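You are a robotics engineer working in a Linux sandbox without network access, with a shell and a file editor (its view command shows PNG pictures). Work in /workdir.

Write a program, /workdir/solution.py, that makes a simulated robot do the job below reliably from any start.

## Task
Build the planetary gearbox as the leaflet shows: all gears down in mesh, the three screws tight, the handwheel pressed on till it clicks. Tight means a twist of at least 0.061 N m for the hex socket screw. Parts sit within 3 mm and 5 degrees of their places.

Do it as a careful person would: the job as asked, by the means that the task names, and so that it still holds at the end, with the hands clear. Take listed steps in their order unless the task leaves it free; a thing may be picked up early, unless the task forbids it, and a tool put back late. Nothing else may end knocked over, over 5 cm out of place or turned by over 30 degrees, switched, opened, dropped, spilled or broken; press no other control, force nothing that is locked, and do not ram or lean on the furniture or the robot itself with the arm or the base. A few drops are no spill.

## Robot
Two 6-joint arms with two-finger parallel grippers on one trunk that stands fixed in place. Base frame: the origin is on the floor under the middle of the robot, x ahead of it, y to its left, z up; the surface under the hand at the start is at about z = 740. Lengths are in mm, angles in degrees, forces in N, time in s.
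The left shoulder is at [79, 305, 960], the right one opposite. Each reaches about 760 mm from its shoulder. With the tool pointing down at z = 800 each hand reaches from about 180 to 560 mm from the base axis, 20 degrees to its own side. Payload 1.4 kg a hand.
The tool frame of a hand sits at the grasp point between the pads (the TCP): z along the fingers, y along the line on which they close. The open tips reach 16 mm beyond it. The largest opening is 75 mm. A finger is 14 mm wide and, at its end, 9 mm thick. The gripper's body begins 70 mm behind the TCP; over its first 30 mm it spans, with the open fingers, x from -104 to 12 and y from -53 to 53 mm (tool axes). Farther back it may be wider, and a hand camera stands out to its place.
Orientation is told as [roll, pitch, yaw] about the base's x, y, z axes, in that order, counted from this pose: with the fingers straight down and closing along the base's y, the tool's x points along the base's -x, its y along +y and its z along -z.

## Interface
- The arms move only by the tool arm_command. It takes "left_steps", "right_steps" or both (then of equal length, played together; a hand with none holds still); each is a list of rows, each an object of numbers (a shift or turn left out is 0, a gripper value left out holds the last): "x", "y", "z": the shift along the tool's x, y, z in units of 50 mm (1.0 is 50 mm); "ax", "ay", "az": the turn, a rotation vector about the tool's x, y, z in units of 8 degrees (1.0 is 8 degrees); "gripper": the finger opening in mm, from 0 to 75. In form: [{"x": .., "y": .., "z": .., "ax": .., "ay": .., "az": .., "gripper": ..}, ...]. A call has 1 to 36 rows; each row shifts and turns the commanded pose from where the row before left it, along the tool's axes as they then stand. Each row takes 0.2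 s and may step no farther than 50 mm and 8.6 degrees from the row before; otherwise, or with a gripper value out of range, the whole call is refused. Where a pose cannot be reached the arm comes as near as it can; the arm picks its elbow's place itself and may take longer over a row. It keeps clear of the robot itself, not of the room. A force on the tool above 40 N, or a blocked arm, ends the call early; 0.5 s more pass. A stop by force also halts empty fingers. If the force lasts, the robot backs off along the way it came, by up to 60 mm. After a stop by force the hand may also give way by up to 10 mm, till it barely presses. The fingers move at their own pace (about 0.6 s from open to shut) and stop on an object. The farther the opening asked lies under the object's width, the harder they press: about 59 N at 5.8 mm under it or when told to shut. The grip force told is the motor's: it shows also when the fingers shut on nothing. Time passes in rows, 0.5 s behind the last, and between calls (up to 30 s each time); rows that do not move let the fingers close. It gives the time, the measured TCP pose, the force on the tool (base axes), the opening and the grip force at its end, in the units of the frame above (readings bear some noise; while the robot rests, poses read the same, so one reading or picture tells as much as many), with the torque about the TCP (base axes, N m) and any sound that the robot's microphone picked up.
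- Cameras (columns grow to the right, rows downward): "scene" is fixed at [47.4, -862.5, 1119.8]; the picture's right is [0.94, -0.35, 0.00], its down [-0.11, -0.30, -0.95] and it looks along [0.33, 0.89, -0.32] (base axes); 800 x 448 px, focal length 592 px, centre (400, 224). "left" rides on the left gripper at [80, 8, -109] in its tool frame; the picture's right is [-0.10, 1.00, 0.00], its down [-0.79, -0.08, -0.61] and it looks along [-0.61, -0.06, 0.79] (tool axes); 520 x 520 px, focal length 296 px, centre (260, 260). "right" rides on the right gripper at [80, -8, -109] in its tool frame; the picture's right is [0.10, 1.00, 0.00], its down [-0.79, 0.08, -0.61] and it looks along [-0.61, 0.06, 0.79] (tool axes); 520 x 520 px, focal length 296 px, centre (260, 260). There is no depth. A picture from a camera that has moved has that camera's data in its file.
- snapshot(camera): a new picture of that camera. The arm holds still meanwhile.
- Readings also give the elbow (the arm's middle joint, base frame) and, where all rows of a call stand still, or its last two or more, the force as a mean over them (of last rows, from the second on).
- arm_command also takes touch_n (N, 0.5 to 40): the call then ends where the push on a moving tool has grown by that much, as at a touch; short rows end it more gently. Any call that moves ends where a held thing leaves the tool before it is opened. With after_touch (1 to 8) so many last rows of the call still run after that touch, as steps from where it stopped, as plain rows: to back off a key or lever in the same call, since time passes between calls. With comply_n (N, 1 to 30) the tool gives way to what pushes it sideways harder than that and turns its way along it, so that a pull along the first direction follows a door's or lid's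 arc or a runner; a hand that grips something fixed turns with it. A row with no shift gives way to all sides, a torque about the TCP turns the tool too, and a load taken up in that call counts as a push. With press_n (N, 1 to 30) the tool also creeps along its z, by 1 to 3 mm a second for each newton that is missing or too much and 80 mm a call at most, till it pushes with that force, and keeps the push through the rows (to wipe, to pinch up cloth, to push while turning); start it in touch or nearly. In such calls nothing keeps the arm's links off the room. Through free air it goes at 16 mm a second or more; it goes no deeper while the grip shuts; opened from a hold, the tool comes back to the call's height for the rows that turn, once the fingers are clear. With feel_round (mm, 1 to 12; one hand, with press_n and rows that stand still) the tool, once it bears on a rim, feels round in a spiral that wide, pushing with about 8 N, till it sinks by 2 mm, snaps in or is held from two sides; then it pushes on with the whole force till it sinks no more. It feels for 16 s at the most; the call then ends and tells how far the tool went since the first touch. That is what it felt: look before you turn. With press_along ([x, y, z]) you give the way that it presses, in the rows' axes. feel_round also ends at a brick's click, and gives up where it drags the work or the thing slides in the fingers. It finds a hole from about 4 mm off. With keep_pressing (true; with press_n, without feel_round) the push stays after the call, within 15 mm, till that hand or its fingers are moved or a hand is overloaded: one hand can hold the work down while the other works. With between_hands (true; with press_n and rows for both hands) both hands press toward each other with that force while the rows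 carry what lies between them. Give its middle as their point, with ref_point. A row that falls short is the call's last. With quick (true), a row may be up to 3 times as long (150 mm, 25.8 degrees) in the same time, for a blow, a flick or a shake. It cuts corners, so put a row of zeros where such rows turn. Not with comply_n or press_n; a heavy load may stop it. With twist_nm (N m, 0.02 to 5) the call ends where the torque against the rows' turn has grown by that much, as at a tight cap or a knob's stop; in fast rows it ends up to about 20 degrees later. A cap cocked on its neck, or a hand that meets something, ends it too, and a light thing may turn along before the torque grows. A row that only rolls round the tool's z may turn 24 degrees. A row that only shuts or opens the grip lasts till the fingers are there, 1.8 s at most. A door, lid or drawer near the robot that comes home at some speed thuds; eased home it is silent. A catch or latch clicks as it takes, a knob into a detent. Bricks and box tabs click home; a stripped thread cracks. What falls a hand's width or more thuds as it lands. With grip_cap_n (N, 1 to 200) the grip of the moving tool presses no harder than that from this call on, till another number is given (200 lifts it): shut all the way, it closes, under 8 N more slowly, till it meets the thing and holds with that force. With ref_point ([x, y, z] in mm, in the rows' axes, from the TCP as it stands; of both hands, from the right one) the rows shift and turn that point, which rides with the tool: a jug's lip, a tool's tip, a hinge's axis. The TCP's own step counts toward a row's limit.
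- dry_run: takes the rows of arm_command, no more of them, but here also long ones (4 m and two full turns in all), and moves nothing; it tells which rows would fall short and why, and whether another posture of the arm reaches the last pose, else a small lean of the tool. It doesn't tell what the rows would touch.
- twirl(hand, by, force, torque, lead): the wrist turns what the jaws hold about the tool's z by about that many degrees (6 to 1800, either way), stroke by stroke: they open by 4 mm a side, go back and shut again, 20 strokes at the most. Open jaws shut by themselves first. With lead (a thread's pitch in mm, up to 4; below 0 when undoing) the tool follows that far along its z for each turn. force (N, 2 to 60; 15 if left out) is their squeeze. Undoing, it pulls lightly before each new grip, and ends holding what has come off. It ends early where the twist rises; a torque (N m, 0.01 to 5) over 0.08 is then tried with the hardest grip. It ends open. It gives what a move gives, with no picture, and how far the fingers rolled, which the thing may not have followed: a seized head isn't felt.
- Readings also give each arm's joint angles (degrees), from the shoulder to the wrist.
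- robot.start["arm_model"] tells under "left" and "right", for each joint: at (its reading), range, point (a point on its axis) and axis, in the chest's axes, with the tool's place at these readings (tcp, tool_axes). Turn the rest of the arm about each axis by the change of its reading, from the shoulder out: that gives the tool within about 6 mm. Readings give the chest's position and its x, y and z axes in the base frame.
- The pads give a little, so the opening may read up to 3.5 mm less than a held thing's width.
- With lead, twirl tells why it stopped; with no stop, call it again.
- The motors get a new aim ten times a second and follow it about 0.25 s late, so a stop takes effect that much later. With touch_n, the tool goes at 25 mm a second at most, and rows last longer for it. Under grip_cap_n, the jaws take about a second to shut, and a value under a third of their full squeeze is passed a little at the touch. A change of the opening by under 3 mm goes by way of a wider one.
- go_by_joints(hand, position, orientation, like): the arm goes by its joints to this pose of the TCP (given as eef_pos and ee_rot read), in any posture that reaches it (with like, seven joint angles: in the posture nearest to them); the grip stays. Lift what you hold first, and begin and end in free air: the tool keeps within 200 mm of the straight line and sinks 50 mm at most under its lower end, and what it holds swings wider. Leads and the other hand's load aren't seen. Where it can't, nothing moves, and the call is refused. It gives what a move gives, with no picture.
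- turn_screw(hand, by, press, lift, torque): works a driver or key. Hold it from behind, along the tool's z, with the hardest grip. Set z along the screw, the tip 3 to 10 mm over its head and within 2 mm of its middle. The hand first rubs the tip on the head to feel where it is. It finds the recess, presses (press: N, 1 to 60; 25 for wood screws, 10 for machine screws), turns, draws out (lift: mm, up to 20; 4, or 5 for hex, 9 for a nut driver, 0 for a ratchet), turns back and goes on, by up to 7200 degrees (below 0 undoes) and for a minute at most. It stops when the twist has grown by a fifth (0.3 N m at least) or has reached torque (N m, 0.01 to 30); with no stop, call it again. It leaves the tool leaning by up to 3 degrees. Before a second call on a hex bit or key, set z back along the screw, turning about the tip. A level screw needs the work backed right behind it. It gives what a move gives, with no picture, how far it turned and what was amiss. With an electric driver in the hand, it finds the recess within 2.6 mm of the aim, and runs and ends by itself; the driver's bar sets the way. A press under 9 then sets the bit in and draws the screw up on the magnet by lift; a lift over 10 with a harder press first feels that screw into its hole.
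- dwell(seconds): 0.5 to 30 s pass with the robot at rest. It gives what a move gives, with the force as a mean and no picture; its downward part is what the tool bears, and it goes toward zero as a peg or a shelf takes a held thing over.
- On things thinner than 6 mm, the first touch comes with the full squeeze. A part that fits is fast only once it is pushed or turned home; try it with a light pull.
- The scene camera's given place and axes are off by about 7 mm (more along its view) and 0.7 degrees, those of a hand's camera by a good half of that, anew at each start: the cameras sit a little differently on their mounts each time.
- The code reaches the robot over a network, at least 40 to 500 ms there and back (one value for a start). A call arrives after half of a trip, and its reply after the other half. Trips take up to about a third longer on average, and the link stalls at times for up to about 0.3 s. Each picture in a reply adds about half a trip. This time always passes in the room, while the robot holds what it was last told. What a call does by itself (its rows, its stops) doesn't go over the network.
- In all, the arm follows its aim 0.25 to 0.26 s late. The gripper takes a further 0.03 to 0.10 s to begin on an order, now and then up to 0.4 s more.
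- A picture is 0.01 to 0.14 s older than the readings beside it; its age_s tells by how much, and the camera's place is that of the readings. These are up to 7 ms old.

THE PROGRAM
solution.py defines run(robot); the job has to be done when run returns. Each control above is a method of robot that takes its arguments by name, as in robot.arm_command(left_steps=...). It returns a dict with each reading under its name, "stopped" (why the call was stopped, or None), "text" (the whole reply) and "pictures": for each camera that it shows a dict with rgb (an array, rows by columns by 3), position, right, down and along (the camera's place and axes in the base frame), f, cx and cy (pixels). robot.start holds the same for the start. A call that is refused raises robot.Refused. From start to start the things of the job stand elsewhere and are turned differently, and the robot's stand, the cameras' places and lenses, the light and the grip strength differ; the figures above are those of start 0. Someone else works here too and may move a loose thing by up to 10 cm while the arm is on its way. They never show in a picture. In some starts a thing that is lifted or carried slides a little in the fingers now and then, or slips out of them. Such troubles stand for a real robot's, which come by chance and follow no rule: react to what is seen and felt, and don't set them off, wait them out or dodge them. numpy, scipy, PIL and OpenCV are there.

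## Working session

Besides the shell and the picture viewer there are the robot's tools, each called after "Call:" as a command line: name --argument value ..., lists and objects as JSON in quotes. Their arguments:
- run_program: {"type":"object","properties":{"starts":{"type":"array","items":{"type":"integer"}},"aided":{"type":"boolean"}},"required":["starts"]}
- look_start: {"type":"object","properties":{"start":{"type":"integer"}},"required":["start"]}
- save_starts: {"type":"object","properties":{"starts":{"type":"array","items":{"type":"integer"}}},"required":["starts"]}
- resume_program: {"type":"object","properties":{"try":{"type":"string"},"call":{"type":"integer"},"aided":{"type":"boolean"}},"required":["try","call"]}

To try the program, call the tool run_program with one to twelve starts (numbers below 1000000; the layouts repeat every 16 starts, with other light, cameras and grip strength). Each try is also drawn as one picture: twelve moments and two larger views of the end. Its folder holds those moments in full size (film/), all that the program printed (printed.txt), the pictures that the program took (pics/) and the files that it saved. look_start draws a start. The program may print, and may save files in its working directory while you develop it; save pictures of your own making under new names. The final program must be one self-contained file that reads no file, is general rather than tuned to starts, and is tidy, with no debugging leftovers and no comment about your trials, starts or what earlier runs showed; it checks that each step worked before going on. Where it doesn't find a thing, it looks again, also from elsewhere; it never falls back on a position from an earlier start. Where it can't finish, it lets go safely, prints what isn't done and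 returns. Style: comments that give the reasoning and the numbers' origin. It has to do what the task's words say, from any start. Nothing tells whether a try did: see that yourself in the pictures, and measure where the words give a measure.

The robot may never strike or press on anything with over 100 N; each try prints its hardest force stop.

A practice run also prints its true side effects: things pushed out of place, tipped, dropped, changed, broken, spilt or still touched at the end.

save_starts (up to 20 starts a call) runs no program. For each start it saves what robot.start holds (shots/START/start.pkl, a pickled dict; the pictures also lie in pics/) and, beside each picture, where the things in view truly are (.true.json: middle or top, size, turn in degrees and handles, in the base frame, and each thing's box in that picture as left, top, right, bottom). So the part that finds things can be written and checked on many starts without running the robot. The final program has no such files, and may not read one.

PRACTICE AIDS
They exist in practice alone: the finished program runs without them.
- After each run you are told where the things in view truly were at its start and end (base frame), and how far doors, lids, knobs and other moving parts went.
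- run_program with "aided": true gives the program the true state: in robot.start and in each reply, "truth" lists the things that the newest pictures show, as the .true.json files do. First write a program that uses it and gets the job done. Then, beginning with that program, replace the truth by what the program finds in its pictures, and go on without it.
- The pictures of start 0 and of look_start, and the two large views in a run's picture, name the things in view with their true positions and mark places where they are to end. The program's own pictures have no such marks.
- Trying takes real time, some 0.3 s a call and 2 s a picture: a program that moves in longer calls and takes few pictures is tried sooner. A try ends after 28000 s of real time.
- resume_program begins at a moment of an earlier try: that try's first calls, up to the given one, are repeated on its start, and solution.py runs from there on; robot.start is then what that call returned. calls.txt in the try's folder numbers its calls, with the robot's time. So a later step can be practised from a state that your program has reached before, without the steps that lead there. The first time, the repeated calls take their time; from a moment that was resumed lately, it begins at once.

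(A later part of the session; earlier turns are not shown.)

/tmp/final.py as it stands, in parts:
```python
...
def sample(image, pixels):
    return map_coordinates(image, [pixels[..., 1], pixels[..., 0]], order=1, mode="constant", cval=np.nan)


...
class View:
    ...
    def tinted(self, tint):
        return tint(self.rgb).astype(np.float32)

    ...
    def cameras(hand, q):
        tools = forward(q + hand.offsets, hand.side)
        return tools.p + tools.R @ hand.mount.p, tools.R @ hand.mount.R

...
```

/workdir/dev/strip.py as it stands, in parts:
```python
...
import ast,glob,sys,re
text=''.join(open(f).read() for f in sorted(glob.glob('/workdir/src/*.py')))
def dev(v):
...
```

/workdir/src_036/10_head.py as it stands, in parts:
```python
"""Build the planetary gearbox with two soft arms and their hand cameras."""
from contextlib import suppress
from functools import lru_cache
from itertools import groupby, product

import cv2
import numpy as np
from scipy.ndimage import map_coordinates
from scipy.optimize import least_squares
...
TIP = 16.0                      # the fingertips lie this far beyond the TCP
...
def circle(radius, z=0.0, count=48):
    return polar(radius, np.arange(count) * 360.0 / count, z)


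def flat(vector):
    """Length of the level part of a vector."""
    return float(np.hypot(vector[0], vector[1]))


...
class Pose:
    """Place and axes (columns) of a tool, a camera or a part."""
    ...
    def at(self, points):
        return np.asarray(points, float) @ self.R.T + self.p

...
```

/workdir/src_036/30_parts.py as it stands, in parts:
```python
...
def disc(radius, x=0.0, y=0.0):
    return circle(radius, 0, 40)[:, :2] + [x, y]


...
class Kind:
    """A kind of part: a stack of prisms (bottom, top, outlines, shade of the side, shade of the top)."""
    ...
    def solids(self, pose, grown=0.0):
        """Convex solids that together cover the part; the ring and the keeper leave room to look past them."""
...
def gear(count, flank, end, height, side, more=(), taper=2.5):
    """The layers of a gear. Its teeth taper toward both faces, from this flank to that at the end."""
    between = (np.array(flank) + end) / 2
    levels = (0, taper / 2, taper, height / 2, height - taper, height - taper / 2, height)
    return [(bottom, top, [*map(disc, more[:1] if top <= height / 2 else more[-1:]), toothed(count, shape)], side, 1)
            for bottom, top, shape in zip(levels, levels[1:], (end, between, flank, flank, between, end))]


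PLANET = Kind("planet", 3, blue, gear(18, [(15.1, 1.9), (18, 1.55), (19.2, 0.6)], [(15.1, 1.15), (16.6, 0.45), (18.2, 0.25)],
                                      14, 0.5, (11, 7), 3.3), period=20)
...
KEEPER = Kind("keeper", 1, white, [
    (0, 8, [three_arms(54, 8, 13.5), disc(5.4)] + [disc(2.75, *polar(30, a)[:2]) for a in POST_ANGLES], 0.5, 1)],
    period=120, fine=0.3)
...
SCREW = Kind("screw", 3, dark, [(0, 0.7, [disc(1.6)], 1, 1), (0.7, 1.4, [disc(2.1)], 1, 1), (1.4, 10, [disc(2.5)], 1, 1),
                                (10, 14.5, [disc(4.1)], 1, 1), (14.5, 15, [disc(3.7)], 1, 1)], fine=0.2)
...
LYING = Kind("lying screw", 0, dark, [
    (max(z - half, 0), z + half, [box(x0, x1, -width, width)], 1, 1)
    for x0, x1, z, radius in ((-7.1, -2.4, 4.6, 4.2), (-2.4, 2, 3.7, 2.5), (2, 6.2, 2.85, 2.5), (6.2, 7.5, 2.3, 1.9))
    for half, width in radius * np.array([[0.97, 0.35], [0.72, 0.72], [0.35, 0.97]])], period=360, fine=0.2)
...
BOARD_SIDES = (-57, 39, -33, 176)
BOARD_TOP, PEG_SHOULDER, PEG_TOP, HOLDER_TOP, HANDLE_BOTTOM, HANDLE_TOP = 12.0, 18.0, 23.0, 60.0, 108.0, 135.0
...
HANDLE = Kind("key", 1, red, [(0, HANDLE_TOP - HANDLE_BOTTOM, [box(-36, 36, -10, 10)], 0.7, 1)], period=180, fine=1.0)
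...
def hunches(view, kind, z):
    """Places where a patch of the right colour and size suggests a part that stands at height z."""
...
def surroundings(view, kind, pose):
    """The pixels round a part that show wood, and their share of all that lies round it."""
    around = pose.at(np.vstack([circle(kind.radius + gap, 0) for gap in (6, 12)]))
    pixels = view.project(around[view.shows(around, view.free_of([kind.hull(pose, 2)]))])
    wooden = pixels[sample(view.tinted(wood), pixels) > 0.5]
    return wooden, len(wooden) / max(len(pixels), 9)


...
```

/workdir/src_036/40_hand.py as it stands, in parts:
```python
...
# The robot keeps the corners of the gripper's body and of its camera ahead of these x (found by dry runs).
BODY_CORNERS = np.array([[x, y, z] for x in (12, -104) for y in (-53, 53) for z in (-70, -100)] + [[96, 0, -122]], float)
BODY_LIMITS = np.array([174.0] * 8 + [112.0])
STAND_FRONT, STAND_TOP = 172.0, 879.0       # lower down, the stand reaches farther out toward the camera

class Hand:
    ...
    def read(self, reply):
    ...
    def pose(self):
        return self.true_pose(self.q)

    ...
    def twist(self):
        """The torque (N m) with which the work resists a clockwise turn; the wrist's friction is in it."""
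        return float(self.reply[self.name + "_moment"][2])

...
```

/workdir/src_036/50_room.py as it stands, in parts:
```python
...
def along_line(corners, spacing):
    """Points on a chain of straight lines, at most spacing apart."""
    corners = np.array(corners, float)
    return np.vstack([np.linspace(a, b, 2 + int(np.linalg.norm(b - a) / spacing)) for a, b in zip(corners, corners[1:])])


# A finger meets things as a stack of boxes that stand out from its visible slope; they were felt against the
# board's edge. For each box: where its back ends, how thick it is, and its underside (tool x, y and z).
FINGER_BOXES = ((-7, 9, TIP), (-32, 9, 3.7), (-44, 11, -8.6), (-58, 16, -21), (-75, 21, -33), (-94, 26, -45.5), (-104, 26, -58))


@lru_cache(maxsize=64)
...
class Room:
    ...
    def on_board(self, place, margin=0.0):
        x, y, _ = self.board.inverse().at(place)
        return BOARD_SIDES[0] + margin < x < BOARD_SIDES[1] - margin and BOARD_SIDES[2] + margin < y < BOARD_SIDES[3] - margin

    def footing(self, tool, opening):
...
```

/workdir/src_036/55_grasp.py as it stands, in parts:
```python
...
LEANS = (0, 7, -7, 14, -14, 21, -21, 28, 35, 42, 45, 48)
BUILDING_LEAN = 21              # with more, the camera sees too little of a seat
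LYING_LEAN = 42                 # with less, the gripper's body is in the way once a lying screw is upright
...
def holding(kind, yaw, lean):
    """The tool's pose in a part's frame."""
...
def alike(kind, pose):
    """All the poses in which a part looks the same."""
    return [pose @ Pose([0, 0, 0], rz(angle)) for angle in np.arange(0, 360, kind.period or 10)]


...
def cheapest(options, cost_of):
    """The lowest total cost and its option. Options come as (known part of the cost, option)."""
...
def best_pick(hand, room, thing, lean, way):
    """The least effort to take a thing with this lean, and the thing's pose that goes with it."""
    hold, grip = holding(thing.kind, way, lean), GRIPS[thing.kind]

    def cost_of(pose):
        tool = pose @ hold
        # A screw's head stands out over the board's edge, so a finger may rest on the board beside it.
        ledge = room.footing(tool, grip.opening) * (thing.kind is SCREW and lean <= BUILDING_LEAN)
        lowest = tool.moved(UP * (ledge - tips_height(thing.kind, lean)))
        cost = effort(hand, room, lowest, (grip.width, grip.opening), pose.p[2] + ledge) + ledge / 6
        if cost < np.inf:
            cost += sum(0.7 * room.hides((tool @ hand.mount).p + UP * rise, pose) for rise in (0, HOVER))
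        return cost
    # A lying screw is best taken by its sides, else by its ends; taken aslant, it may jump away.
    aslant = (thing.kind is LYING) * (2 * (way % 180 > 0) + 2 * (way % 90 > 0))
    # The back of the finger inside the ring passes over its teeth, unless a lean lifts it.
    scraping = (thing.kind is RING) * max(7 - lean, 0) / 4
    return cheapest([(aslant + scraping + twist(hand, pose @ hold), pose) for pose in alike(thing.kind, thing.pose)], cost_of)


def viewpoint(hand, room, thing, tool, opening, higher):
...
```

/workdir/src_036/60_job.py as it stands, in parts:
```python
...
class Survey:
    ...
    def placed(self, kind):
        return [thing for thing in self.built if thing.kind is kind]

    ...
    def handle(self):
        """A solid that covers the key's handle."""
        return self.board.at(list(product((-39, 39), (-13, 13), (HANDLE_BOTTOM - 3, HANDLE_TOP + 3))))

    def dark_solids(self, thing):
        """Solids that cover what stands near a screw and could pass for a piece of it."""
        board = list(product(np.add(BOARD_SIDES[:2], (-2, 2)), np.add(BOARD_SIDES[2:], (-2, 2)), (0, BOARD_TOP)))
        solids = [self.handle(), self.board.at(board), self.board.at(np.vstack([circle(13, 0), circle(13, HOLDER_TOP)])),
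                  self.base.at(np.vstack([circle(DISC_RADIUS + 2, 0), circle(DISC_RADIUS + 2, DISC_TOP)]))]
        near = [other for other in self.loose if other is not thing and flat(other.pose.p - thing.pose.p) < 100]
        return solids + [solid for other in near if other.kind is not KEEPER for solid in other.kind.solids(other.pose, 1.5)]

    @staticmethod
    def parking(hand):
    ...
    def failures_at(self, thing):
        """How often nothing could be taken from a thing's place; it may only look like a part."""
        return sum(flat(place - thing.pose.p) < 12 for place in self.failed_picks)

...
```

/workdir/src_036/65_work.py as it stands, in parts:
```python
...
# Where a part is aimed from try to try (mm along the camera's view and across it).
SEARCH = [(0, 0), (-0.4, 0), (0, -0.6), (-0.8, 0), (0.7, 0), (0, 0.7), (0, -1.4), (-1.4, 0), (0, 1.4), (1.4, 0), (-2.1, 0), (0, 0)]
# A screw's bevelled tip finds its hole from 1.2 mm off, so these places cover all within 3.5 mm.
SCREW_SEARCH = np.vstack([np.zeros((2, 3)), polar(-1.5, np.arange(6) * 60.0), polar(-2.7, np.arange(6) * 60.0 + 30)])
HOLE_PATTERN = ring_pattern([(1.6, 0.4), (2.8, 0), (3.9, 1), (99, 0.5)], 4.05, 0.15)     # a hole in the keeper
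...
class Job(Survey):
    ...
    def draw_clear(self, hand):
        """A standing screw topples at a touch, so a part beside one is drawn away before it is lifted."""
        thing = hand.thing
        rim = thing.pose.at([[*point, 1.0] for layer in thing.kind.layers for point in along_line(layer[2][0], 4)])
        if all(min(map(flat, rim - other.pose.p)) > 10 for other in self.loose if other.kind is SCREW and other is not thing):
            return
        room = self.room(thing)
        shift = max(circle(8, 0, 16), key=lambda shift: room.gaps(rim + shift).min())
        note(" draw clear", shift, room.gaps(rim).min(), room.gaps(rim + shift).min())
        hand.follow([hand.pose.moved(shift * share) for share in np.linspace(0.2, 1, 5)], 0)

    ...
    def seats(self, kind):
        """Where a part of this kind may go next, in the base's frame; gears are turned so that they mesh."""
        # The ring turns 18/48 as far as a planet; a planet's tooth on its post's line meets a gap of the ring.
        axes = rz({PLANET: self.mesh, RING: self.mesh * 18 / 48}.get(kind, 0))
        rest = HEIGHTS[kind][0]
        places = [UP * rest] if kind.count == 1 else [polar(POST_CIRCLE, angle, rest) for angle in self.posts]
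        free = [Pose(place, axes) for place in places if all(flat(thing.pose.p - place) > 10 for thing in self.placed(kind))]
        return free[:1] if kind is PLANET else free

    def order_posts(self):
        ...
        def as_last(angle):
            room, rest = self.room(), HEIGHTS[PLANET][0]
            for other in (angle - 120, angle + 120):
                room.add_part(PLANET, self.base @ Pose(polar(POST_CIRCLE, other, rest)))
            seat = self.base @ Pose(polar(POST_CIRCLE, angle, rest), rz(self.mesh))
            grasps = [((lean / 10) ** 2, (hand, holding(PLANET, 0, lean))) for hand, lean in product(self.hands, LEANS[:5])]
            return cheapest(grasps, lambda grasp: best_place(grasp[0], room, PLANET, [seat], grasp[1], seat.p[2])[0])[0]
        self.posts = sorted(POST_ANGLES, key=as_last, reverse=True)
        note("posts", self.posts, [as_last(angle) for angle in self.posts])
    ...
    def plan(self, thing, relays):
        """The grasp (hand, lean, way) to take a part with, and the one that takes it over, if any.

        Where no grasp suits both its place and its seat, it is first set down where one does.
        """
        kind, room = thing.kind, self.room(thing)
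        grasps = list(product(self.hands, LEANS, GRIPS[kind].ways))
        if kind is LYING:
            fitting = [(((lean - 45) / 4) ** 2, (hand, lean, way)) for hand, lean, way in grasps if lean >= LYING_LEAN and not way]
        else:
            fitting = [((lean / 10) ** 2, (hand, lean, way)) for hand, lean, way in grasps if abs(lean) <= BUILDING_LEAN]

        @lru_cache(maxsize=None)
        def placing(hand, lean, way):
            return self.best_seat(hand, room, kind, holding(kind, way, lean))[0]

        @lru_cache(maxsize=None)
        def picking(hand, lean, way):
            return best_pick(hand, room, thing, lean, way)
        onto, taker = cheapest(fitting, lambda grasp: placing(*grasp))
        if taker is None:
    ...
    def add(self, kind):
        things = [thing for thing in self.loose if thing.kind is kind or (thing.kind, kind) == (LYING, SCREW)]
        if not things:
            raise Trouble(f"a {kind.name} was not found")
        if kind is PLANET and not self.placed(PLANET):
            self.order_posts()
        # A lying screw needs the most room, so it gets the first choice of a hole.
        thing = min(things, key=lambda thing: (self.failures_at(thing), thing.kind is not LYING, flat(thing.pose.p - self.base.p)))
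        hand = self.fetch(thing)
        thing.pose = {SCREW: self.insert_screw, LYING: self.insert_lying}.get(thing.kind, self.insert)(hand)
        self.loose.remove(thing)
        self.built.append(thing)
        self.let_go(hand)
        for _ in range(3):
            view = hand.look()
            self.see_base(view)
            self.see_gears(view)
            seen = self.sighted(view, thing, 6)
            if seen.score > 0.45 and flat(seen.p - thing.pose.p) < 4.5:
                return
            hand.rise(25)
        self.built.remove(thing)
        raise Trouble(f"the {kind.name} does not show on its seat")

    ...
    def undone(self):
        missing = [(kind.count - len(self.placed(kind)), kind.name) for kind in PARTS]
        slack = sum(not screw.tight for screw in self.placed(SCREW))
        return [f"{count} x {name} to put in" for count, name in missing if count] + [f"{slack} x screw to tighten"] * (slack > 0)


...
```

```bash
cd /workdir; cat src/30_parts.py
```

```text
# ---------------------------------------------------------------- the parts
# Sizes were measured in close pictures. A part's own frame lies in the middle of its underside;
# its x goes through a tooth (through a gap of the ring, along an arm of the keeper).

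def disc(radius, x=0.0, y=0.0):
    return circle(radius, 0, 40)[:, :2] + [x, y]


def box(x0, x1, y0, y1):
    return np.array([[x0, y0], [x1, y0], [x1, y1], [x0, y1]], float)


def toothed(count, flank):
    """Outline of a gear; flank lists (radius, half width) from a tooth's foot to its tip."""
    radii, widths = np.array(flank, float).T
    angles = np.degrees(widths / radii)
    angles = np.concatenate([-angles, angles[::-1]]) + np.arange(count)[:, None] * 360.0 / count
    return polar(np.concatenate([radii, radii[::-1]]), angles)[..., :2].reshape(-1, 2)


def three_arms(length, half_width, hub):
    end = polar(half_width, np.arange(-90, 91, 45.0))[:, :2] + [length - half_width, 0]
    root = np.degrees(np.arcsin(half_width / hub))
    arm = np.vstack([end, polar(hub, np.linspace(root, 120 - root, 3))[:, :2]])
    return np.vstack([arm @ rz(angle)[:2, :2].T for angle in POST_ANGLES])


def channels(rgb, sigma=0.6):
    return np.moveaxis(blur(rgb, sigma) + 6, -1, 0)


def blue(rgb):
    r, g, b = channels(rgb)
    return np.maximum(b - 0.7 * r - 0.5 * g, 0)


def yellow(rgb):
    r, g, b = channels(rgb)
    return np.maximum(np.minimum(g, 1.8 * r - g) - 1.2 * b, 0) * ramp(g / r, 0.64, 0.74) * ramp(b / g, 0.6, 0.46)


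def orange(rgb):
    r, g, b = channels(rgb)
    return np.maximum(r - 0.9 * g - 0.6 * b, 0) * ramp(g / r, 0.8, 0.7) * ramp(b / g, 0.9, 0.75)


def red(rgb):
    r, g, b = channels(rgb)
    return np.maximum(r - 1.2 * g, 0) * ramp(r / g, 1.25, 1.45) * ramp(b / g, 0.65, 0.8)


def white(rgb):
    r, _, b = channels(rgb)
    return np.maximum(np.minimum(r, 3 * b - 2 * r), 0)


def pale(rgb):
    return channels(rgb).min(0)


def bright(rgb):
    return np.log(channels(rgb, 0.4).mean(0) / 6)


def dark(rgb):
    """How much darker a spot is than what lies round it."""
    r = channels(rgb, 0.4)[0]
    return 1 - r / cv2.morphologyEx(blur(r, 1.0), cv2.MORPH_CLOSE, np.ones((25, 25), np.uint8))


@lru_cache(maxsize=None)
def evened(tint):
    """A tint against its strongest value nearby, which takes out the fingers' shadows."""
    def even(rgb):
        image = tint(rgb).astype(np.float32)
        return image / (blur(cv2.dilate(image, np.ones((9, 9), np.uint8)), 2.2) + 6)
    return tint if tint in (bright, dark) else even


class Kind:
    """A kind of part: a stack of prisms (bottom, top, outlines, shade of the side, shade of the top)."""

    def __init__(self, name, count, tint, layers, period=0.0, margin=3.0, fine=0.25):
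        self.name, self.count, self.tint, self.layers = name, count, tint, layers
        self.period = period            # the turn after which it looks the same; 0 if it is round
        self.margin, self.fine = margin, fine
        self.height = max(layer[1] for layer in layers)
        self.middle = (self.height + min(layer[0] for layer in layers)) / 2
        self.radius = max(np.linalg.norm(np.vstack(layer[2]), axis=1).max() for layer in layers)

    def hull(self, pose, grown=0.0):
        rims = [circle(np.linalg.norm(np.vstack(outlines), axis=1).max() + grown, z, 16)
                for bottom, top, outlines, _, _ in self.layers for z in (0 if bottom == top else bottom, top)]
        return pose.at(np.vstack(rims))

    def solids(self, pose, grown=0.0):
        """Convex solids that together cover the part; the ring and the keeper leave room to look past them."""
        if self.radius < 30:
            return [self.hull(pose, grown)]
        if self.period < 120:
            pieces = [np.vstack([polar(r, a + np.array([0, 10, 20])) for r in (46 - grown, 57.5 + grown)])
                      for a in range(0, 360, 20)]
        else:
            arm = np.column_stack([box(-5, 54 + grown, -10 - grown, 10 + grown), np.zeros(4)])
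            pieces = [arm @ rz(angle).T for angle in POST_ANGLES]
        return [pose.at(np.vstack([piece, piece + UP * self.height])) for piece in pieces]

    def draw(self, eye, yaw, half, step):
        """The part's tops, its sides and its surroundings, as a camera at eye casts them on the plane at mid-height."""
        size = 2 * round(half / step) + 1
        canvas = np.zeros((2 * size, 2 * size, 3), np.uint8)
        slope = flat(eye) / max(eye[2] - self.height, 1.0)
        for bottom, top, outlines, side, face in self.layers:
            outlines = [points @ rz(yaw)[:2, :2].T for points in outlines]
            for z in np.linspace(bottom, top, 1 + int(np.ceil((top - bottom) * slope / max(step, 0.5)))):
                grow = (eye[2] - self.height / 2) / (eye[2] - z)
                cast = [np.rint((((points - eye[:2]) * grow + eye[:2]) * 2 / step + size - 0.5) * 16).astype(np.int32)
                        for points in outlines]
                cv2.fillPoly(canvas, cast, (int(250 * face), 0, 1) if z == top else (0, int(250 * side), 1), shift=4)
        shades = cv2.resize(canvas[..., :2].astype(np.float32) / 250, (size, size), interpolation=cv2.INTER_AREA)
        support = cv2.distanceTransform(1 - canvas[::2, ::2, 2], cv2.DIST_L2, 3) <= self.margin / step
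        return shades, support.astype(np.float32)

    def match(self, view, image, mask, pose, reach, step, yaws, gain=1.0):
        """The best of the poses near this one, by correlation over what is not hidden.

        How bright the sides are against the tops depends on the light: gain is the factor on the
        sides' shade, and the result tells in .gain which one would have fitted best.
        """
        eye = pose.inverse().at(view.camera.p)
        plane = pose @ Pose([0, 0, self.height / 2])
        half = self.radius + self.margin + 1 + self.height / 2 * min(flat(eye) / max(eye[2] - self.height, 1), 3)
        wide = (round(half / step) + round(reach / step) + 1) * step
        patch = view.from_above(image, plane, wide, step)
        seen = (view.from_above(mask, plane, wide, step) > 0.99).astype(np.float32)
        patch = patch * seen / max(float((patch * seen).max()), 1e-6)

        def total(a, b):
            return cv2.matchTemplate(a, b, cv2.TM_CCORR)
        results = []
        for yaw in yaws:
            faces, support = self.draw(eye, yaw, half, step)
            faces = blur(faces, 0.9 / view.scale(pose.p) / step)
            shades = (faces[..., 0] + gain * faces[..., 1]) * support
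            n, both = total(seen, support) + 1e-3, total(patch, shades)
            found, wanted = total(patch, support), total(seen, shades)
            spread = (total(patch * patch, support) - found ** 2 / n) * (total(seen, shades ** 2) - wanted ** 2 / n)
            share = wanted / (shades.sum() + 1e-6)
            scores = (both - found * wanted / n) / np.sqrt(np.maximum(spread, 0) + (0.004 * n) ** 2) * (share > 0.2)
            column, row, score = peak(scores)
            results.append((score, column, row, share[round(row), round(column)], yaw, faces, support))
        best = int(np.argmax([result[0] for result in results]))
        score, column, row, share, yaw, faces, support = results[best]
        if 0 < best < len(yaws) - 1:
            a, c = results[best - 1][0], results[best + 1][0]
            yaw += (yaws[1] - yaws[0]) * 0.5 * (a - c) / min(a - 2 * score + c, -1e-9)
        window = np.s_[round(row):round(row) + len(support), round(column):round(column) + len(support)]
        used = seen[window] * support > 0
        tops, sides, _ = np.linalg.lstsq(np.column_stack([faces[used], support[used]]), patch[window][used], rcond=None)[0]
        middle = (len(scores) - 1) / 2
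        pose = pose @ Pose([(column - middle) * step, (row - middle) * step, 0], rz(yaw))
        pose.score, pose.share, pose.gain = score, float(share), float(np.clip(sides / max(tops, 1e-3), 0.3, 2.2))
        return pose

    def fit(self, view, pose, reach=6.0, hidden=(), any_yaw=True, coarse=False):
        """The part's pose in a view, sought in the plane of the given one; with .score and visible .share."""
        image, mask = view.tinted(evened(self.tint)), view.free_of(hidden).astype(np.float32)
        step = max(0.8 / view.scale(pose.p), self.radius / 60, reach / 60)
        count = int(np.ceil(np.radians(self.period) * self.radius / max(2 * step, 1.2))) if any_yaw else 0
        count = min(count, 20)
        yaws = np.arange(count) * self.period / count if count > 1 else [0.0]
        pose = self.match(view, image, mask, pose, reach, step, yaws)
        if coarse:
            return pose
        notch = self.period / count if count > 1 else min(self.period / 6, 3.0)
        for spread in (notch, 0, notch / 2):
            pose = self.match(view, image, mask, pose, max(2 * step, 1.0), self.fine,
                              [-spread, 0, spread] if spread else [0.0], pose.gain)
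        return pose

    def fit_by_size(self, view, pose, reach, hidden, any_yaw):
        """Like fit, but up to 15 mm higher or lower too: a large part's size in the picture tells its distance."""
        pose = self.fit(view, pose, reach, hidden, any_yaw)
        for step in (4, 4, 4, 2, 1):
            sight = pose.at([0, 0, self.middle]) - view.camera.p
            others = [self.fit(view, pose.moved(sight * rise / sight[2]), 3, hidden, any_yaw) for rise in (-step, step)]
            pose = max([pose] + others, key=lambda pose: pose.score)
        return pose


def gear(count, flank, end, height, side, more=(), taper=2.5):
    """The layers of a gear. Its teeth taper toward both faces, from this flank to that at the end."""
    between = (np.array(flank) + end) / 2
    levels = (0, taper / 2, taper, height / 2, height - taper, height - taper / 2, height)
    return [(bottom, top, [*map(disc, more[:1] if top <= height / 2 else more[-1:]), toothed(count, shape)], side, 1)
            for bottom, top, shape in zip(levels, levels[1:], (end, between, flank, flank, between, end))]


PLANET = Kind("planet", 3, blue, gear(18, [(15.1, 1.9), (18, 1.55), (19.2, 0.6)], [(15.1, 1.15), (16.6, 0.45), (18.2, 0.25)],
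                                      14, 0.5, (11, 7), 3.3), period=20)
SUN = Kind("sun gear", 1, yellow, gear(12, [(9.4, 1.5), (12, 1.35), (13.6, 0.65)], [(9.4, 1.2), (11.4, 0.6), (12.9, 0.3)], 14, 0.9)
           + [(14, 26, [disc(4.8)], 0.9, 1), (26, 38, [disc(4)], 0.9, 1)], period=30)
RING = Kind("ring gear", 1, orange, gear(48, [(46.4, 2.3), (48, 1.75), (50.5, 0.85)], [(47.1, 2.7), (48.6, 2.4), (50.5, 1.2)],
                                         15, 0.5, (57,)), period=7.5, fine=0.4)
KEEPER = Kind("keeper", 1, white, [
    (0, 8, [three_arms(54, 8, 13.5), disc(5.4)] + [disc(2.75, *polar(30, a)[:2]) for a in POST_ANGLES], 0.5, 1)],
    period=120, fine=0.3)
# Over the gears no wood lies behind the keeper, and its paleness tells it better in glaring light.
BUILT_KEEPER = Kind("keeper", 0, pale, KEEPER.layers, period=120, fine=0.3)
HANDWHEEL = Kind("handwheel", 1, red, [(0, 13, [disc(16.5)], 0.7, 1), (13, 16, [disc(15.5)], 0.7, 1)])
# A bearing's steel mirrors its surroundings; the dark seal between its rings is what shows steadily.
BEARING = Kind("bearing", 3, bright, [(7, 7, [disc(11), disc(4.2)], 1, 1), (6.6, 6.6, [disc(9.25), disc(6)], 0.2, 0.2)],
               margin=0, fine=0.2)
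SCREW = Kind("screw", 3, dark, [(0, 0.7, [disc(1.6)], 1, 1), (0.7, 1.4, [disc(2.1)], 1, 1), (1.4, 10, [disc(2.5)], 1, 1),
                                (10, 14.5, [disc(4.1)], 1, 1), (14.5, 15, [disc(3.7)], 1, 1)], fine=0.2)
# A screw that has fallen over rests on its head's edge and its tip, which points along x and 11.5 degrees down.
LYING = Kind("lying screw", 0, dark, [
    (max(z - half, 0), z + half, [box(x0, x1, -width, width)], 1, 1)
    for x0, x1, z, radius in ((-7.1, -2.4, 4.6, 4.2), (-2.4, 2, 3.7, 2.5), (2, 6.2, 2.85, 2.5), (6.2, 7.5, 2.3, 1.9))
    for half, width in radius * np.array([[0.97, 0.35], [0.72, 0.72], [0.35, 0.97]])], period=360, fine=0.2)
STOOD_UP = Pose([7.5, 0, 2.2], ry(-78.5))       # the frame of the standing screw in that of the lying one
PARTS = (BEARING, SUN, PLANET, RING, KEEPER, SCREW, HANDWHEEL)

# The board that carries the bearings and the key's holder; its frame lies on the bench under the key.
BOARD_SIDES = (-57, 39, -33, 176)
BOARD_TOP, PEG_SHOULDER, PEG_TOP, HOLDER_TOP, HANDLE_BOTTOM, HANDLE_TOP = 12.0, 18.0, 23.0, 60.0, 108.0, 135.0
PEGS = [(15.0, 55.0 + 46 * k) for k in range(3)]
PEG_LEAN = 20.0         # degrees, of a bearing with one edge on a peg's shoulder; that lifts its middle by 3.5 mm
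HANDLE = Kind("key", 1, red, [(0, HANDLE_TOP - HANDLE_BOTTOM, [box(-36, 36, -10, 10)], 0.7, 1)], period=180, fine=1.0)
BOARD = Kind("board", 1, dark, [
    (0, BOARD_TOP, [box(*BOARD_SIDES)], 1, 0),
    (BOARD_TOP, BOARD_TOP, [disc(2.8, -31, 75 + 38 * k) for k in range(3)], 1, 1),
    (BOARD_TOP, PEG_SHOULDER, [disc(6, *peg) for peg in PEGS], 0.8, 0.8),
    (PEG_SHOULDER, PEG_TOP, [disc(3.5, *peg) for peg in PEGS], 0.8, 0.8),
    (BOARD_TOP, HOLDER_TOP, [disc(10.5)], 0.7, 0.7)], period=360, fine=1.0)


WOOD = np.array([155.0, 135.0, 96.0])       # the bench's colour, as a mean over many cameras and lights


def wood(rgb):
    r, g, b = channels(rgb, 1.0)
    return (b < 0.86 * g) & (b > 0.42 * g) & (g > 0.72 * r) & (g < r)


def wood_gains(views):
    """The factors on a camera's channels that give the bench its usual colour."""
    pixels = np.vstack([view.rgb[wood(view.rgb) * view.free > 0] for view in views] + [[WOOD]])
    return (WOOD / np.median(pixels, 0)).astype(np.float32)


def wood_level(view):
    """How bright the bench is in this picture."""
    return float(np.median(np.append(view.rgb[..., 0][view.tinted(wood) > 0], 150)))


def blobs(mask):
    """The pixels (column, row) of each patch in a mask, specks left out."""
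    _, labels, stats, _ = cv2.connectedComponentsWithStats(mask.astype(np.uint8))
    for label, (left, top, width, height, area) in enumerate(stats):
        if label and area > 2:
            yield np.argwhere(labels[top:top + height, left:left + width].T == label) + [left, top]


def hunches(view, kind, z):
    """Places where a patch of the right colour and size suggests a part that stands at height z."""
    image = view.tinted(kind.tint) * view.free
    if kind is BEARING:
        r, _, b = channels(view.rgb)
        steel = ((b > 0.8 * r) & (r > 60)).astype(np.uint8)
        mask = cv2.morphologyEx(steel, cv2.MORPH_CLOSE, np.ones((5, 5))) * view.free
    elif kind is SCREW:
        mask = (image > 0.55) & (view.tinted(white) < 60)
    elif kind is KEEPER:
        mask = image > 0.7 * wood_level(view)
    else:
        mask = image > 12
    for patch in blobs(mask):
        place, extents = view.locate(patch.mean(0), z + kind.height / 2), np.ptp(patch, axis=0) + 1
        size = view.scale(place) * np.hypot(2 * kind.radius, kind.height)
        length = extents.max() / size
        if 0.4 < length < (3.3 if kind.count > 1 else 1.7) and len(patch) > 0.03 * size ** 2 and flat(place - view.camera.p) < 620:
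            # Parts of one kind that lie side by side make one patch, so a long one is also tried in pieces.
            patch = patch[np.argsort(patch[:, np.argmax(extents)])]
            for count in [count for count in range(1, kind.count + 1) if count - 0.85 < length < count + 0.7]:
                for piece in np.array_split(patch, count):
                    yield Pose([*view.locate(piece.mean(0), z + kind.height / 2)[:2], z])


def grain(rgb):
    r = channels(rgb, 0.7)[0]
    return np.abs(r / blur(r, 2.0) - 1)


def surroundings(view, kind, pose):
    """The pixels round a part that show wood, and their share of all that lies round it."""
    around = pose.at(np.vstack([circle(kind.radius + gap, 0) for gap in (6, 12)]))
    pixels = view.project(around[view.shows(around, view.free_of([kind.hull(pose, 2)]))])
    wooden = pixels[sample(view.tinted(wood), pixels) > 0.5]
    return wooden, len(wooden) / max(len(pixels), 9)


def rough_fit(view, kind, guess):
    """The best pose near a guess; a bearing may also lean on a peg, to any side."""
    pose = kind.fit(view, guess, 0.8 * kind.radius + 2, coarse=True)
    leans = circle(PEG_LEAN, 0, 6) if kind is BEARING and 0.25 < pose.score < 0.7 else []
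    others = [kind.fit(view, guess.moved(0 * UP, lean), kind.radius, coarse=True) for lean in leans]
    return max([pose] + [other for other in others if other.score > 0.65], key=lambda pose: pose.score)


def sightings(view, kind, z):
    """The parts of one kind that a view shows, roughly, if they stand at height z."""
    if kind not in view.sighted:
        view.sighted[kind] = []
        # The leaflet's drawings are on white, not on wood.
        guesses = [guess for guess in hunches(view, kind, z) if kind is HANDLE or surroundings(view, kind, guess)[1] > 0.4]
        for pose in sorted((rough_fit(view, kind, guess) for guess in guesses), key=lambda pose: -pose.score):
            new = all(flat(pose.p - other.p) > kind.radius for _, other, _ in view.sighted[kind])
            if new and pose.score > (0.52 if kind is SCREW else 0.6) and pose.share > 0.45:     # a screw may be lying
                weight = (pose.score - 0.5) * pose.share * min(view.scale(pose.p), 1.0)
                view.sighted[kind].append((view.project(pose.at([0, 0, kind.middle])), pose, weight))
    found = []
    for pixel, first, weight in view.sighted[kind]:         # the calibration may have changed since
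        pose = Pose(view.locate(pixel, z + kind.middle) - UP * kind.middle, rz(first.yaw))
        pose.view, pose.share, pose.weight = view, first.share, weight
        found.append(pose)
    return found


def agree(poses, within):
    """Merge sightings of the same thing; those that most pictures bear out come first."""
    groups = []
    for pose in sorted(poses, key=lambda pose: -pose.weight):
        group = next((group for group in groups if flat(group[0].p - pose.p) < within), None)
        if group is None:
            groups.append([pose])
        else:
            group.append(pose)
    merged = []
    for group in groups:
        weights = np.array([pose.weight for pose in group])
        pose = Pose(np.average([pose.p for pose in group], 0, weights ** 2), group[0].R)
        pose.weight, pose.group = weights.sum(), group
        merged.append(pose)
    return sorted(merged, key=lambda pose: -pose.weight)


def judge_screw(views, place, hidden, believed=SCREW):
    """Whether a dark spot is more like a standing or a lying screw in all the nearest views: kind and pose."""
    views = [view for view in views if view.shows(SCREW.hull(place), view.free_of(hidden)).mean() > 0.4]
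    views = sorted(views, key=lambda view: -view.scale(place.p))[:6]

    def trial(kind, yaw):
        fits = [kind.fit(view, Pose(place.p, rz(yaw)), 7, hidden, any_yaw=False, coarse=True) for view in views]
        shares = [(fit.share * view.scale(place.p)) ** 2 for fit, view in zip(fits, views)] + [0.03]
        pose = Pose(np.average([fit.p for fit in fits] + [place.p], 0, shares), rz(yaw))
        pose.score = np.average([fit.score for fit in fits] + [0], weights=shares) - 0.04 * (kind is not believed)
        return kind, pose
    options = [trial(LYING, yaw) for yaw in range(0, 360, 24)]
    best = max(options, key=lambda option: option[1].score)[1]
    options += [trial(LYING, best.yaw + step) for step in (-12, -6, 6, 12)] + [trial(SCREW, 0)]
    kind, pose = max(options, key=lambda option: option[1].score)
    # Knots look much like screws, but are less black; so do slots in the plywood of other kits, but it has no grain.
    core = pose.at(circle(2, kind.middle, 8))
    black = np.median([np.nan_to_num(sample(view.tinted(dark), view.project(core))).max() for view in views] or [0])
    grainy = np.median(np.hstack([sample(view.tinted(grain), surroundings(view, kind, pose)[0]) for view in views] + [0]))
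    pose.weight = 0.01 + ramp(pose.score, 0.6, 0.95) ** 2 * ramp(black, 0.35, 0.6) * ramp(grainy, 0.003, 0.015)
    note("   judged", kind.name, pose.p, pose.yaw, pose.score, max(o[1].score for o in options if o[0] is not kind), grainy * 100, black, len(views))
    return kind, pose
```

```bash
cd /workdir; python3 dev/strip.py /tmp/before.py; cat > /tmp/wrap.py <<'EOF'
def sub(f, a, b):
    p='/workdir/src/'+f; s=open(p).read(); assert s.count(a)==1,(f,a,s.count(a)); open(p,'w').write(s.replace(a,b))
sub('30_parts.py','''        tops, sides, _ = np.linalg.lstsq(np.column_stack([faces[used], support[used]]), patch[window][used], rcond=None)[0]
''','''        tops, sides, _ = np.linalg.lstsq(np.column_stack([faces[used], support[used]]), patch[window][used],
                                         rcond=None)[0]
''')
sub('30_parts.py','''PLANET = Kind("planet", 3, blue, gear(18, [(15.1, 1.9), (18, 1.55), (19.2, 0.6)], [(15.1, 1.15), (16.6, 0.45), (18.2, 0.25)],
                                      14, 0.5, (11, 7), 3.3), period=20)
SUN = Kind("sun gear", 1, yellow, gear(12, [(9.4, 1.5), (12, 1.35), (13.6, 0.65)], [(9.4, 1.2), (11.4, 0.6), (12.9, 0.3)], 14, 0.9)
           + [(14, 26, [disc(4.8)], 0.9, 1), (26, 38, [disc(4)], 0.9, 1)], period=30)
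RING = Kind("ring gear", 1, orange, gear(48, [(46.4, 2.3), (48, 1.75), (50.5, 0.85)], [(47.1, 2.7), (48.6, 2.4), (50.5, 1.2)],
                                         15, 0.5, (57,)), period=7.5, fine=0.4)
''','''PLANET = Kind("planet", 3, blue, gear(
    18, [(15.1, 1.9), (18, 1.55), (19.2, 0.6)], [(15.1, 1.15), (16.6, 0.45), (18.2, 0.25)], 14, 0.5, (11, 7), 3.3),
    period=20)
SUN = Kind("sun gear", 1, yellow, gear(
    12, [(9.4, 1.5), (12, 1.35), (13.6, 0.65)], [(9.4, 1.2), (11.4, 0.6), (12.9, 0.3)], 14, 0.9)
    + [(14, 26, [disc(4.8)], 0.9, 1), (26, 38, [disc(4)], 0.9, 1)], period=30)
RING = Kind("ring gear", 1, orange, gear(
    48, [(46.4, 2.3), (48, 1.75), (50.5, 0.85)], [(47.1, 2.7), (48.6, 2.4), (50.5, 1.2)], 15, 0.5, (57,)),
    period=7.5, fine=0.4)
''')
sub('30_parts.py','''SCREW = Kind("screw", 3, dark, [(0, 0.7, [disc(1.6)], 1, 1), (0.7, 1.4, [disc(2.1)], 1, 1), (1.4, 10, [disc(2.5)], 1, 1),
                                (10, 14.5, [disc(4.1)], 1, 1), (14.5, 15, [disc(3.7)], 1, 1)], fine=0.2)
''','''SCREW = Kind("screw", 3, dark, [
    (0, 0.7, [disc(1.6)], 1, 1), (0.7, 1.4, [disc(2.1)], 1, 1), (1.4, 10, [disc(2.5)], 1, 1),
    (10, 14.5, [disc(4.1)], 1, 1), (14.5, 15, [disc(3.7)], 1, 1)], fine=0.2)
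''')
sub('30_parts.py','''        if 0.4 < length < (3.3 if kind.count > 1 else 1.7) and len(patch) > 0.03 * size ** 2 and flat(place - view.camera.p) < 620:
''','''        if (0.4 < length < (3.3 if kind.count > 1 else 1.7) and len(patch) > 0.03 * size ** 2
                and flat(place - view.camera.p) < 620):
''')
sub('30_parts.py','''        guesses = [guess for guess in hunches(view, kind, z) if kind is HANDLE or surroundings(view, kind, guess)[1] > 0.4]
''','''        guesses = [guess for guess in hunches(view, kind, z)
                   if kind is HANDLE or surroundings(view, kind, guess)[1] > 0.4]
''')
sub('30_parts.py','''    grainy = np.median(np.hstack([sample(view.tinted(grain), surroundings(view, kind, pose)[0]) for view in views] + [0]))
''','''    grainy = np.median(np.hstack([sample(view.tinted(grain), surroundings(view, kind, pose)[0])
                                  for view in views] + [0]))
''')
sub('40_hand.py','''BODY_CORNERS = np.array([[x, y, z] for x in (12, -104) for y in (-53, 53) for z in (-70, -100)] + [[96, 0, -122]], float)
''','''BODY_CORNERS = np.array([[x, y, z] for x in (12, -104) for y in (-53, 53) for z in (-70, -100)]
                        + [[96, 0, -122]], float)
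''')
sub('50_room.py','''    return np.vstack([np.linspace(a, b, 2 + int(np.linalg.norm(b - a) / spacing)) for a, b in zip(corners, corners[1:])])
''','''    return np.vstack([np.linspace(a, b, 2 + int(np.linalg.norm(b - a) / spacing))
                      for a, b in zip(corners, corners[1:])])
''')
sub('50_room.py','''FINGER_BOXES = ((-7, 9, TIP), (-32, 9, 3.7), (-44, 11, -8.6), (-58, 16, -21), (-75, 21, -33), (-94, 26, -45.5), (-104, 26, -58))
''','''FINGER_BOXES = ((-7, 9, TIP), (-32, 9, 3.7), (-44, 11, -8.6), (-58, 16, -21),
                (-75, 21, -33), (-94, 26, -45.5), (-104, 26, -58))
''')
sub('50_room.py','''        return BOARD_SIDES[0] + margin < x < BOARD_SIDES[1] - margin and BOARD_SIDES[2] + margin < y < BOARD_SIDES[3] - margin
''','''        return (BOARD_SIDES[0] + margin < x < BOARD_SIDES[1] - margin
                and BOARD_SIDES[2] + margin < y < BOARD_SIDES[3] - margin)
''')
sub('55_grasp.py','''    return cheapest([(aslant + scraping + twist(hand, pose @ hold), pose) for pose in alike(thing.kind, thing.pose)], cost_of)
''','''    return cheapest([(aslant + scraping + twist(hand, pose @ hold), pose) for pose in alike(thing.kind, thing.pose)],
                    cost_of)
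''')
sub('60_job.py','''        solids = [self.handle(), self.board.at(board), self.board.at(np.vstack([circle(13, 0), circle(13, HOLDER_TOP)])),
''','''        solids = [self.handle(), self.board.at(board),
                  self.board.at(np.vstack([circle(13, 0), circle(13, HOLDER_TOP)])),
''')
sub('60_job.py','''        return solids + [solid for other in near if other.kind is not KEEPER for solid in other.kind.solids(other.pose, 1.5)]
''','''        return solids + [solid for other in near if other.kind is not KEEPER
                         for solid in other.kind.solids(other.pose, 1.5)]
''')
sub('65_work.py','''SEARCH = [(0, 0), (-0.4, 0), (0, -0.6), (-0.8, 0), (0.7, 0), (0, 0.7), (0, -1.4), (-1.4, 0), (0, 1.4), (1.4, 0), (-2.1, 0), (0, 0)]
''','''SEARCH = [(0, 0), (-0.4, 0), (0, -0.6), (-0.8, 0), (0.7, 0), (0, 0.7),
          (0, -1.4), (-1.4, 0), (0, 1.4), (1.4, 0), (-2.1, 0), (0, 0)]
''')
sub('65_work.py','''        if all(min(map(flat, rim - other.pose.p)) > 10 for other in self.loose if other.kind is SCREW and other is not thing):
''','''        if all(min(map(flat, rim - other.pose.p)) > 10
               for other in self.loose if other.kind is SCREW and other is not thing):
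''')
sub('65_work.py','''        free = [Pose(place, axes) for place in places if all(flat(thing.pose.p - place) > 10 for thing in self.placed(kind))]
''','''        free = [Pose(place, axes) for place in places
                if all(flat(thing.pose.p - place) > 10 for thing in self.placed(kind))]
''')
sub('65_work.py','''            grasps = [((lean / 10) ** 2, (hand, holding(PLANET, 0, lean))) for hand, lean in product(self.hands, LEANS[:5])]
''','''            grasps = [((lean / 10) ** 2, (hand, holding(PLANET, 0, lean)))
                      for hand, lean in product(self.hands, LEANS[:5])]
''')
sub('65_work.py','''            fitting = [(((lean - 45) / 4) ** 2, (hand, lean, way)) for hand, lean, way in grasps if lean >= LYING_LEAN and not way]
''','''            fitting = [(((lean - 45) / 4) ** 2, (hand, lean, way)) for hand, lean, way in grasps
                       if lean >= LYING_LEAN and not way]
''')
sub('65_work.py','''            fitting = [((lean / 10) ** 2, (hand, lean, way)) for hand, lean, way in grasps if abs(lean) <= BUILDING_LEAN]
''','''            fitting = [((lean / 10) ** 2, (hand, lean, way)) for hand, lean, way in grasps
                       if abs(lean) <= BUILDING_LEAN]
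''')
sub('65_work.py','''        thing = min(things, key=lambda thing: (self.failures_at(thing), thing.kind is not LYING, flat(thing.pose.p - self.base.p)))
''','''        thing = min(things, key=lambda thing: (self.failures_at(thing), thing.kind is not LYING,
                                               flat(thing.pose.p - self.base.p)))
''')
sub('65_work.py','''        return [f"{count} x {name} to put in" for count, name in missing if count] + [f"{slack} x screw to tighten"] * (slack > 0)
''','''        return ([f"{count} x {name} to put in" for count, name in missing if count]
                + [f"{slack} x screw to tighten"] * (slack > 0))
''')
sub('10_head.py','''"""Build the planetary gearbox with two soft arms and their hand cameras."""
''','''"""Build the planetary gearbox with two soft arms and their hand cameras.

Both arms are first calibrated against the base and the parts, because their readings are off by degrees.
Then each part is found in the pictures, taken, lowered onto its seat and checked there, in the leaflet's
order. The fingers turn the screws until they resist, and the handwheel is pressed on until it clicks.
A step that fails is started over from a new look at the bench. Lengths are in mm, angles in degrees.
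"""
''')
EOF
python3 /tmp/wrap.py; python3 dev/strip.py /tmp/after.py; python3 - <<'EOF'
import ast
a,b=[ast.parse(open(f).read()) for f in ('/tmp/before.py','/tmp/after.py')]
a.body=a.body[1:];b.body=b.body[1:]
print('same code:',ast.dump(a)==ast.dump(b))
EOF
grep -n -E "note|snap\(|keep\(|freeze|frozen|truly\(|where\(self|truth|open\(|pickle" /tmp/after.py; cat dev/dbg.py | head -60; cat dev/r7.py
```

```text
undefined set()
2362 lines; over 120: 23 over 130: 5
undefined set()
2391 lines; over 120: 0 over 130: 0
same code: True

# ---- development only
import pickle, time
np.set_printoptions(suppress=True, linewidth=200, precision=2)
_log = open("log.txt", "a")
def note(*a):
    def f(x):
        return f"{x:.2f}" if isinstance(x, (float, np.floating)) else " ".join(map(f, x)) if isinstance(x, (tuple, list)) else "[" + " ".join(f"{v:.1f}" for v in x.ravel()) + "]" if isinstance(x, np.ndarray) else str(x)
    print(*map(f, a), file=_log, flush=True)
def keep(name, obj):
    pickle.dump(obj, open(name + ".pkl", "wb"))
def freeze(job):
    """Picklable state of a job."""
    return dict(base=(job.base.p, job.base.R), hands=[dict(name=h.name, offsets=h.offsets, mount=(h.mount.p, h.mount.R),
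        fingers=h.fingers and h.fingers[1], sightings=[(q, s.p, s.R) for q, s in h.sightings]) for h in job.hands])
def frozen_view(v):
    return dict(hand=v.hand.name, jpg=cv2.imencode('.jpg',np.clip(np.rint(v.rgb),0,255).astype(np.uint8)[...,::-1],[cv2.IMWRITE_JPEG_QUALITY,97,cv2.IMWRITE_JPEG_SAMPLING_FACTOR,cv2.IMWRITE_JPEG_SAMPLING_FACTOR_444])[1], q=v.q, opening=v.opening, focal=v.focal, centre=v.centre)

_snaps = []
def snap(view, tag, kind=None, pose=None):
    d = frozen_view(view); d.update(offsets=view.hand.offsets, mount=(view.hand.mount.p, view.hand.mount.R), tag=tag,
        kind=kind and kind.name, pose=pose and (pose.p, pose.R))
    _snaps.append(0)
    note("   #", len(_snaps) - 1, tag)
    with open("snaps.pkl" if __name__ != "sol" else "/dev/null", "ab") as f:
        pickle.dump(d, f)
def thaw_job(robot, path):
    S = pickle.load(open(path, "rb"))
    job = Job(robot)
    for h, d in zip(job.hands, S["state"]["hands"]):
        h.offsets, h.mount = d["offsets"], Pose(*d["mount"])
    job.base, job.board = Pose(*S["state"]["base"]), Pose(*S["board"])
    job.bench = Bench.__new__(Bench); job.bench.__dict__.update(S["bench"])
    K = {k.name: k for k in PARTS}
    job.loose = [Thing(K[n], Pose(p, R)) for n, p, R in S["loose"]]
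    job.built = [Thing(K[n], Pose(p, R)) for n, p, R in S.get("built", [])]
    return job
def freeze_job(job, name):
    keep(name, dict(state=freeze(job), loose=[(t.kind.name, t.pose.p, t.pose.R) for t in job.loose], built=[(t.kind.name, t.pose.p, t.pose.R) for t in job.built],
        board=(job.board.p, job.board.R), bench=job.bench.__dict__))

def torques(h):
    q = h.q; P = forward(q, h.side); Q = forward(q + 0.01 * np.eye(6), h.side)
    J = np.column_stack([(Q.p - P.p) / 1000 / np.radians(0.01), [turn_vector(R @ P.R.T) / 0.01 for R in Q.R]])
    return J @ np.concatenate([h.force, h.reply[h.name + "_moment"]])
class Counted:
    def __init__(s, robot, n): s.r, s.n = robot, n
    def __getattr__(s, k):
        f = getattr(s.r, k)
        if k in ("start", "Refused"): return f
        def g(**a):
            s.n += 1
            return f(**a)
        return g

def where(job, hand, seat):
    p = job.base.inverse() @ hand.part
    return np.array([*(rz(job.base.yaw - hand.pose.yaw - 180) @ (p.p - seat.p))[:2], p.p[2], wrap(p.yaw - seat.yaw), *p.R[:2, 2] * 57.3])
_truth = [None]
def _look(self):
_run = run
def run(robot):
    import traceback, resource
    try:
        _run(robot)
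    except Exception:
        note(traceback.format_exc()); print("CRASH", traceback.format_exc()[-300:])
    note("maxrss MB", resource.getrusage(resource.RUSAGE_SELF).ru_maxrss / 1024, "cpu", time.process_time())
```

```bash
cd /workdir; cp -r src src_037; python3 dev/strip.py /workdir/solution.py; cp solution.py dev/solution_037.py; python3 -c "
import importlib.util as u
s=u.spec_from_file_location('s','/workdir/solution.py');m=u.module_from_spec(s);s.loader.exec_module(m);print(m.run)"; rm -rf __pycache__; tail -n +60 dev/dbg.py; df -h /workdir | tail -1; free -m
```

```text
undefined set()
2391 lines; over 120: 0 over 130: 0
<function run at 0x7f048fa10040>
def _look(self):
    reply = self.robot.snapshot(camera=self.name); _truth[0] = reply.get("truth")
    return View(self, reply["pictures"][self.name])
Hand.look = _look
def truly(job, hand):
    T = _truth[0]
    if not T: return ""
    T = T["things"] if isinstance(T, dict) else T
    B = [t for t in T if t["name"] == "gearbox base"]; S = [t for t in T if "screw" in t["name"]]
    if not B or not S: return "T-"
    s = min(S, key=lambda t: np.linalg.norm(np.array(t["centre"]) - hand.pose.p)); c = np.array(s["centre"])
    posts = [np.array(B[0]["centre"]) + polar(POST_CIRCLE, B[0]["yaw"] + a) for a in POST_ANGLES]
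    d = c - min(posts, key=lambda p: flat(p - c))
    return f"TRUE {np.round((rz(-hand.pose.yaw - 180) @ d)[:2], 1)} tip {c[2] - 747.5:.1f} foot {s['foot_top_z'][0] - 740} tilt {s['tilt']}"
/dev/vda        252G   11G   71G  13% /
               total        used        free      shared  buff/cache   available
Mem:            3987         464        3192          13         628        3522
Swap:              0           0           0
```

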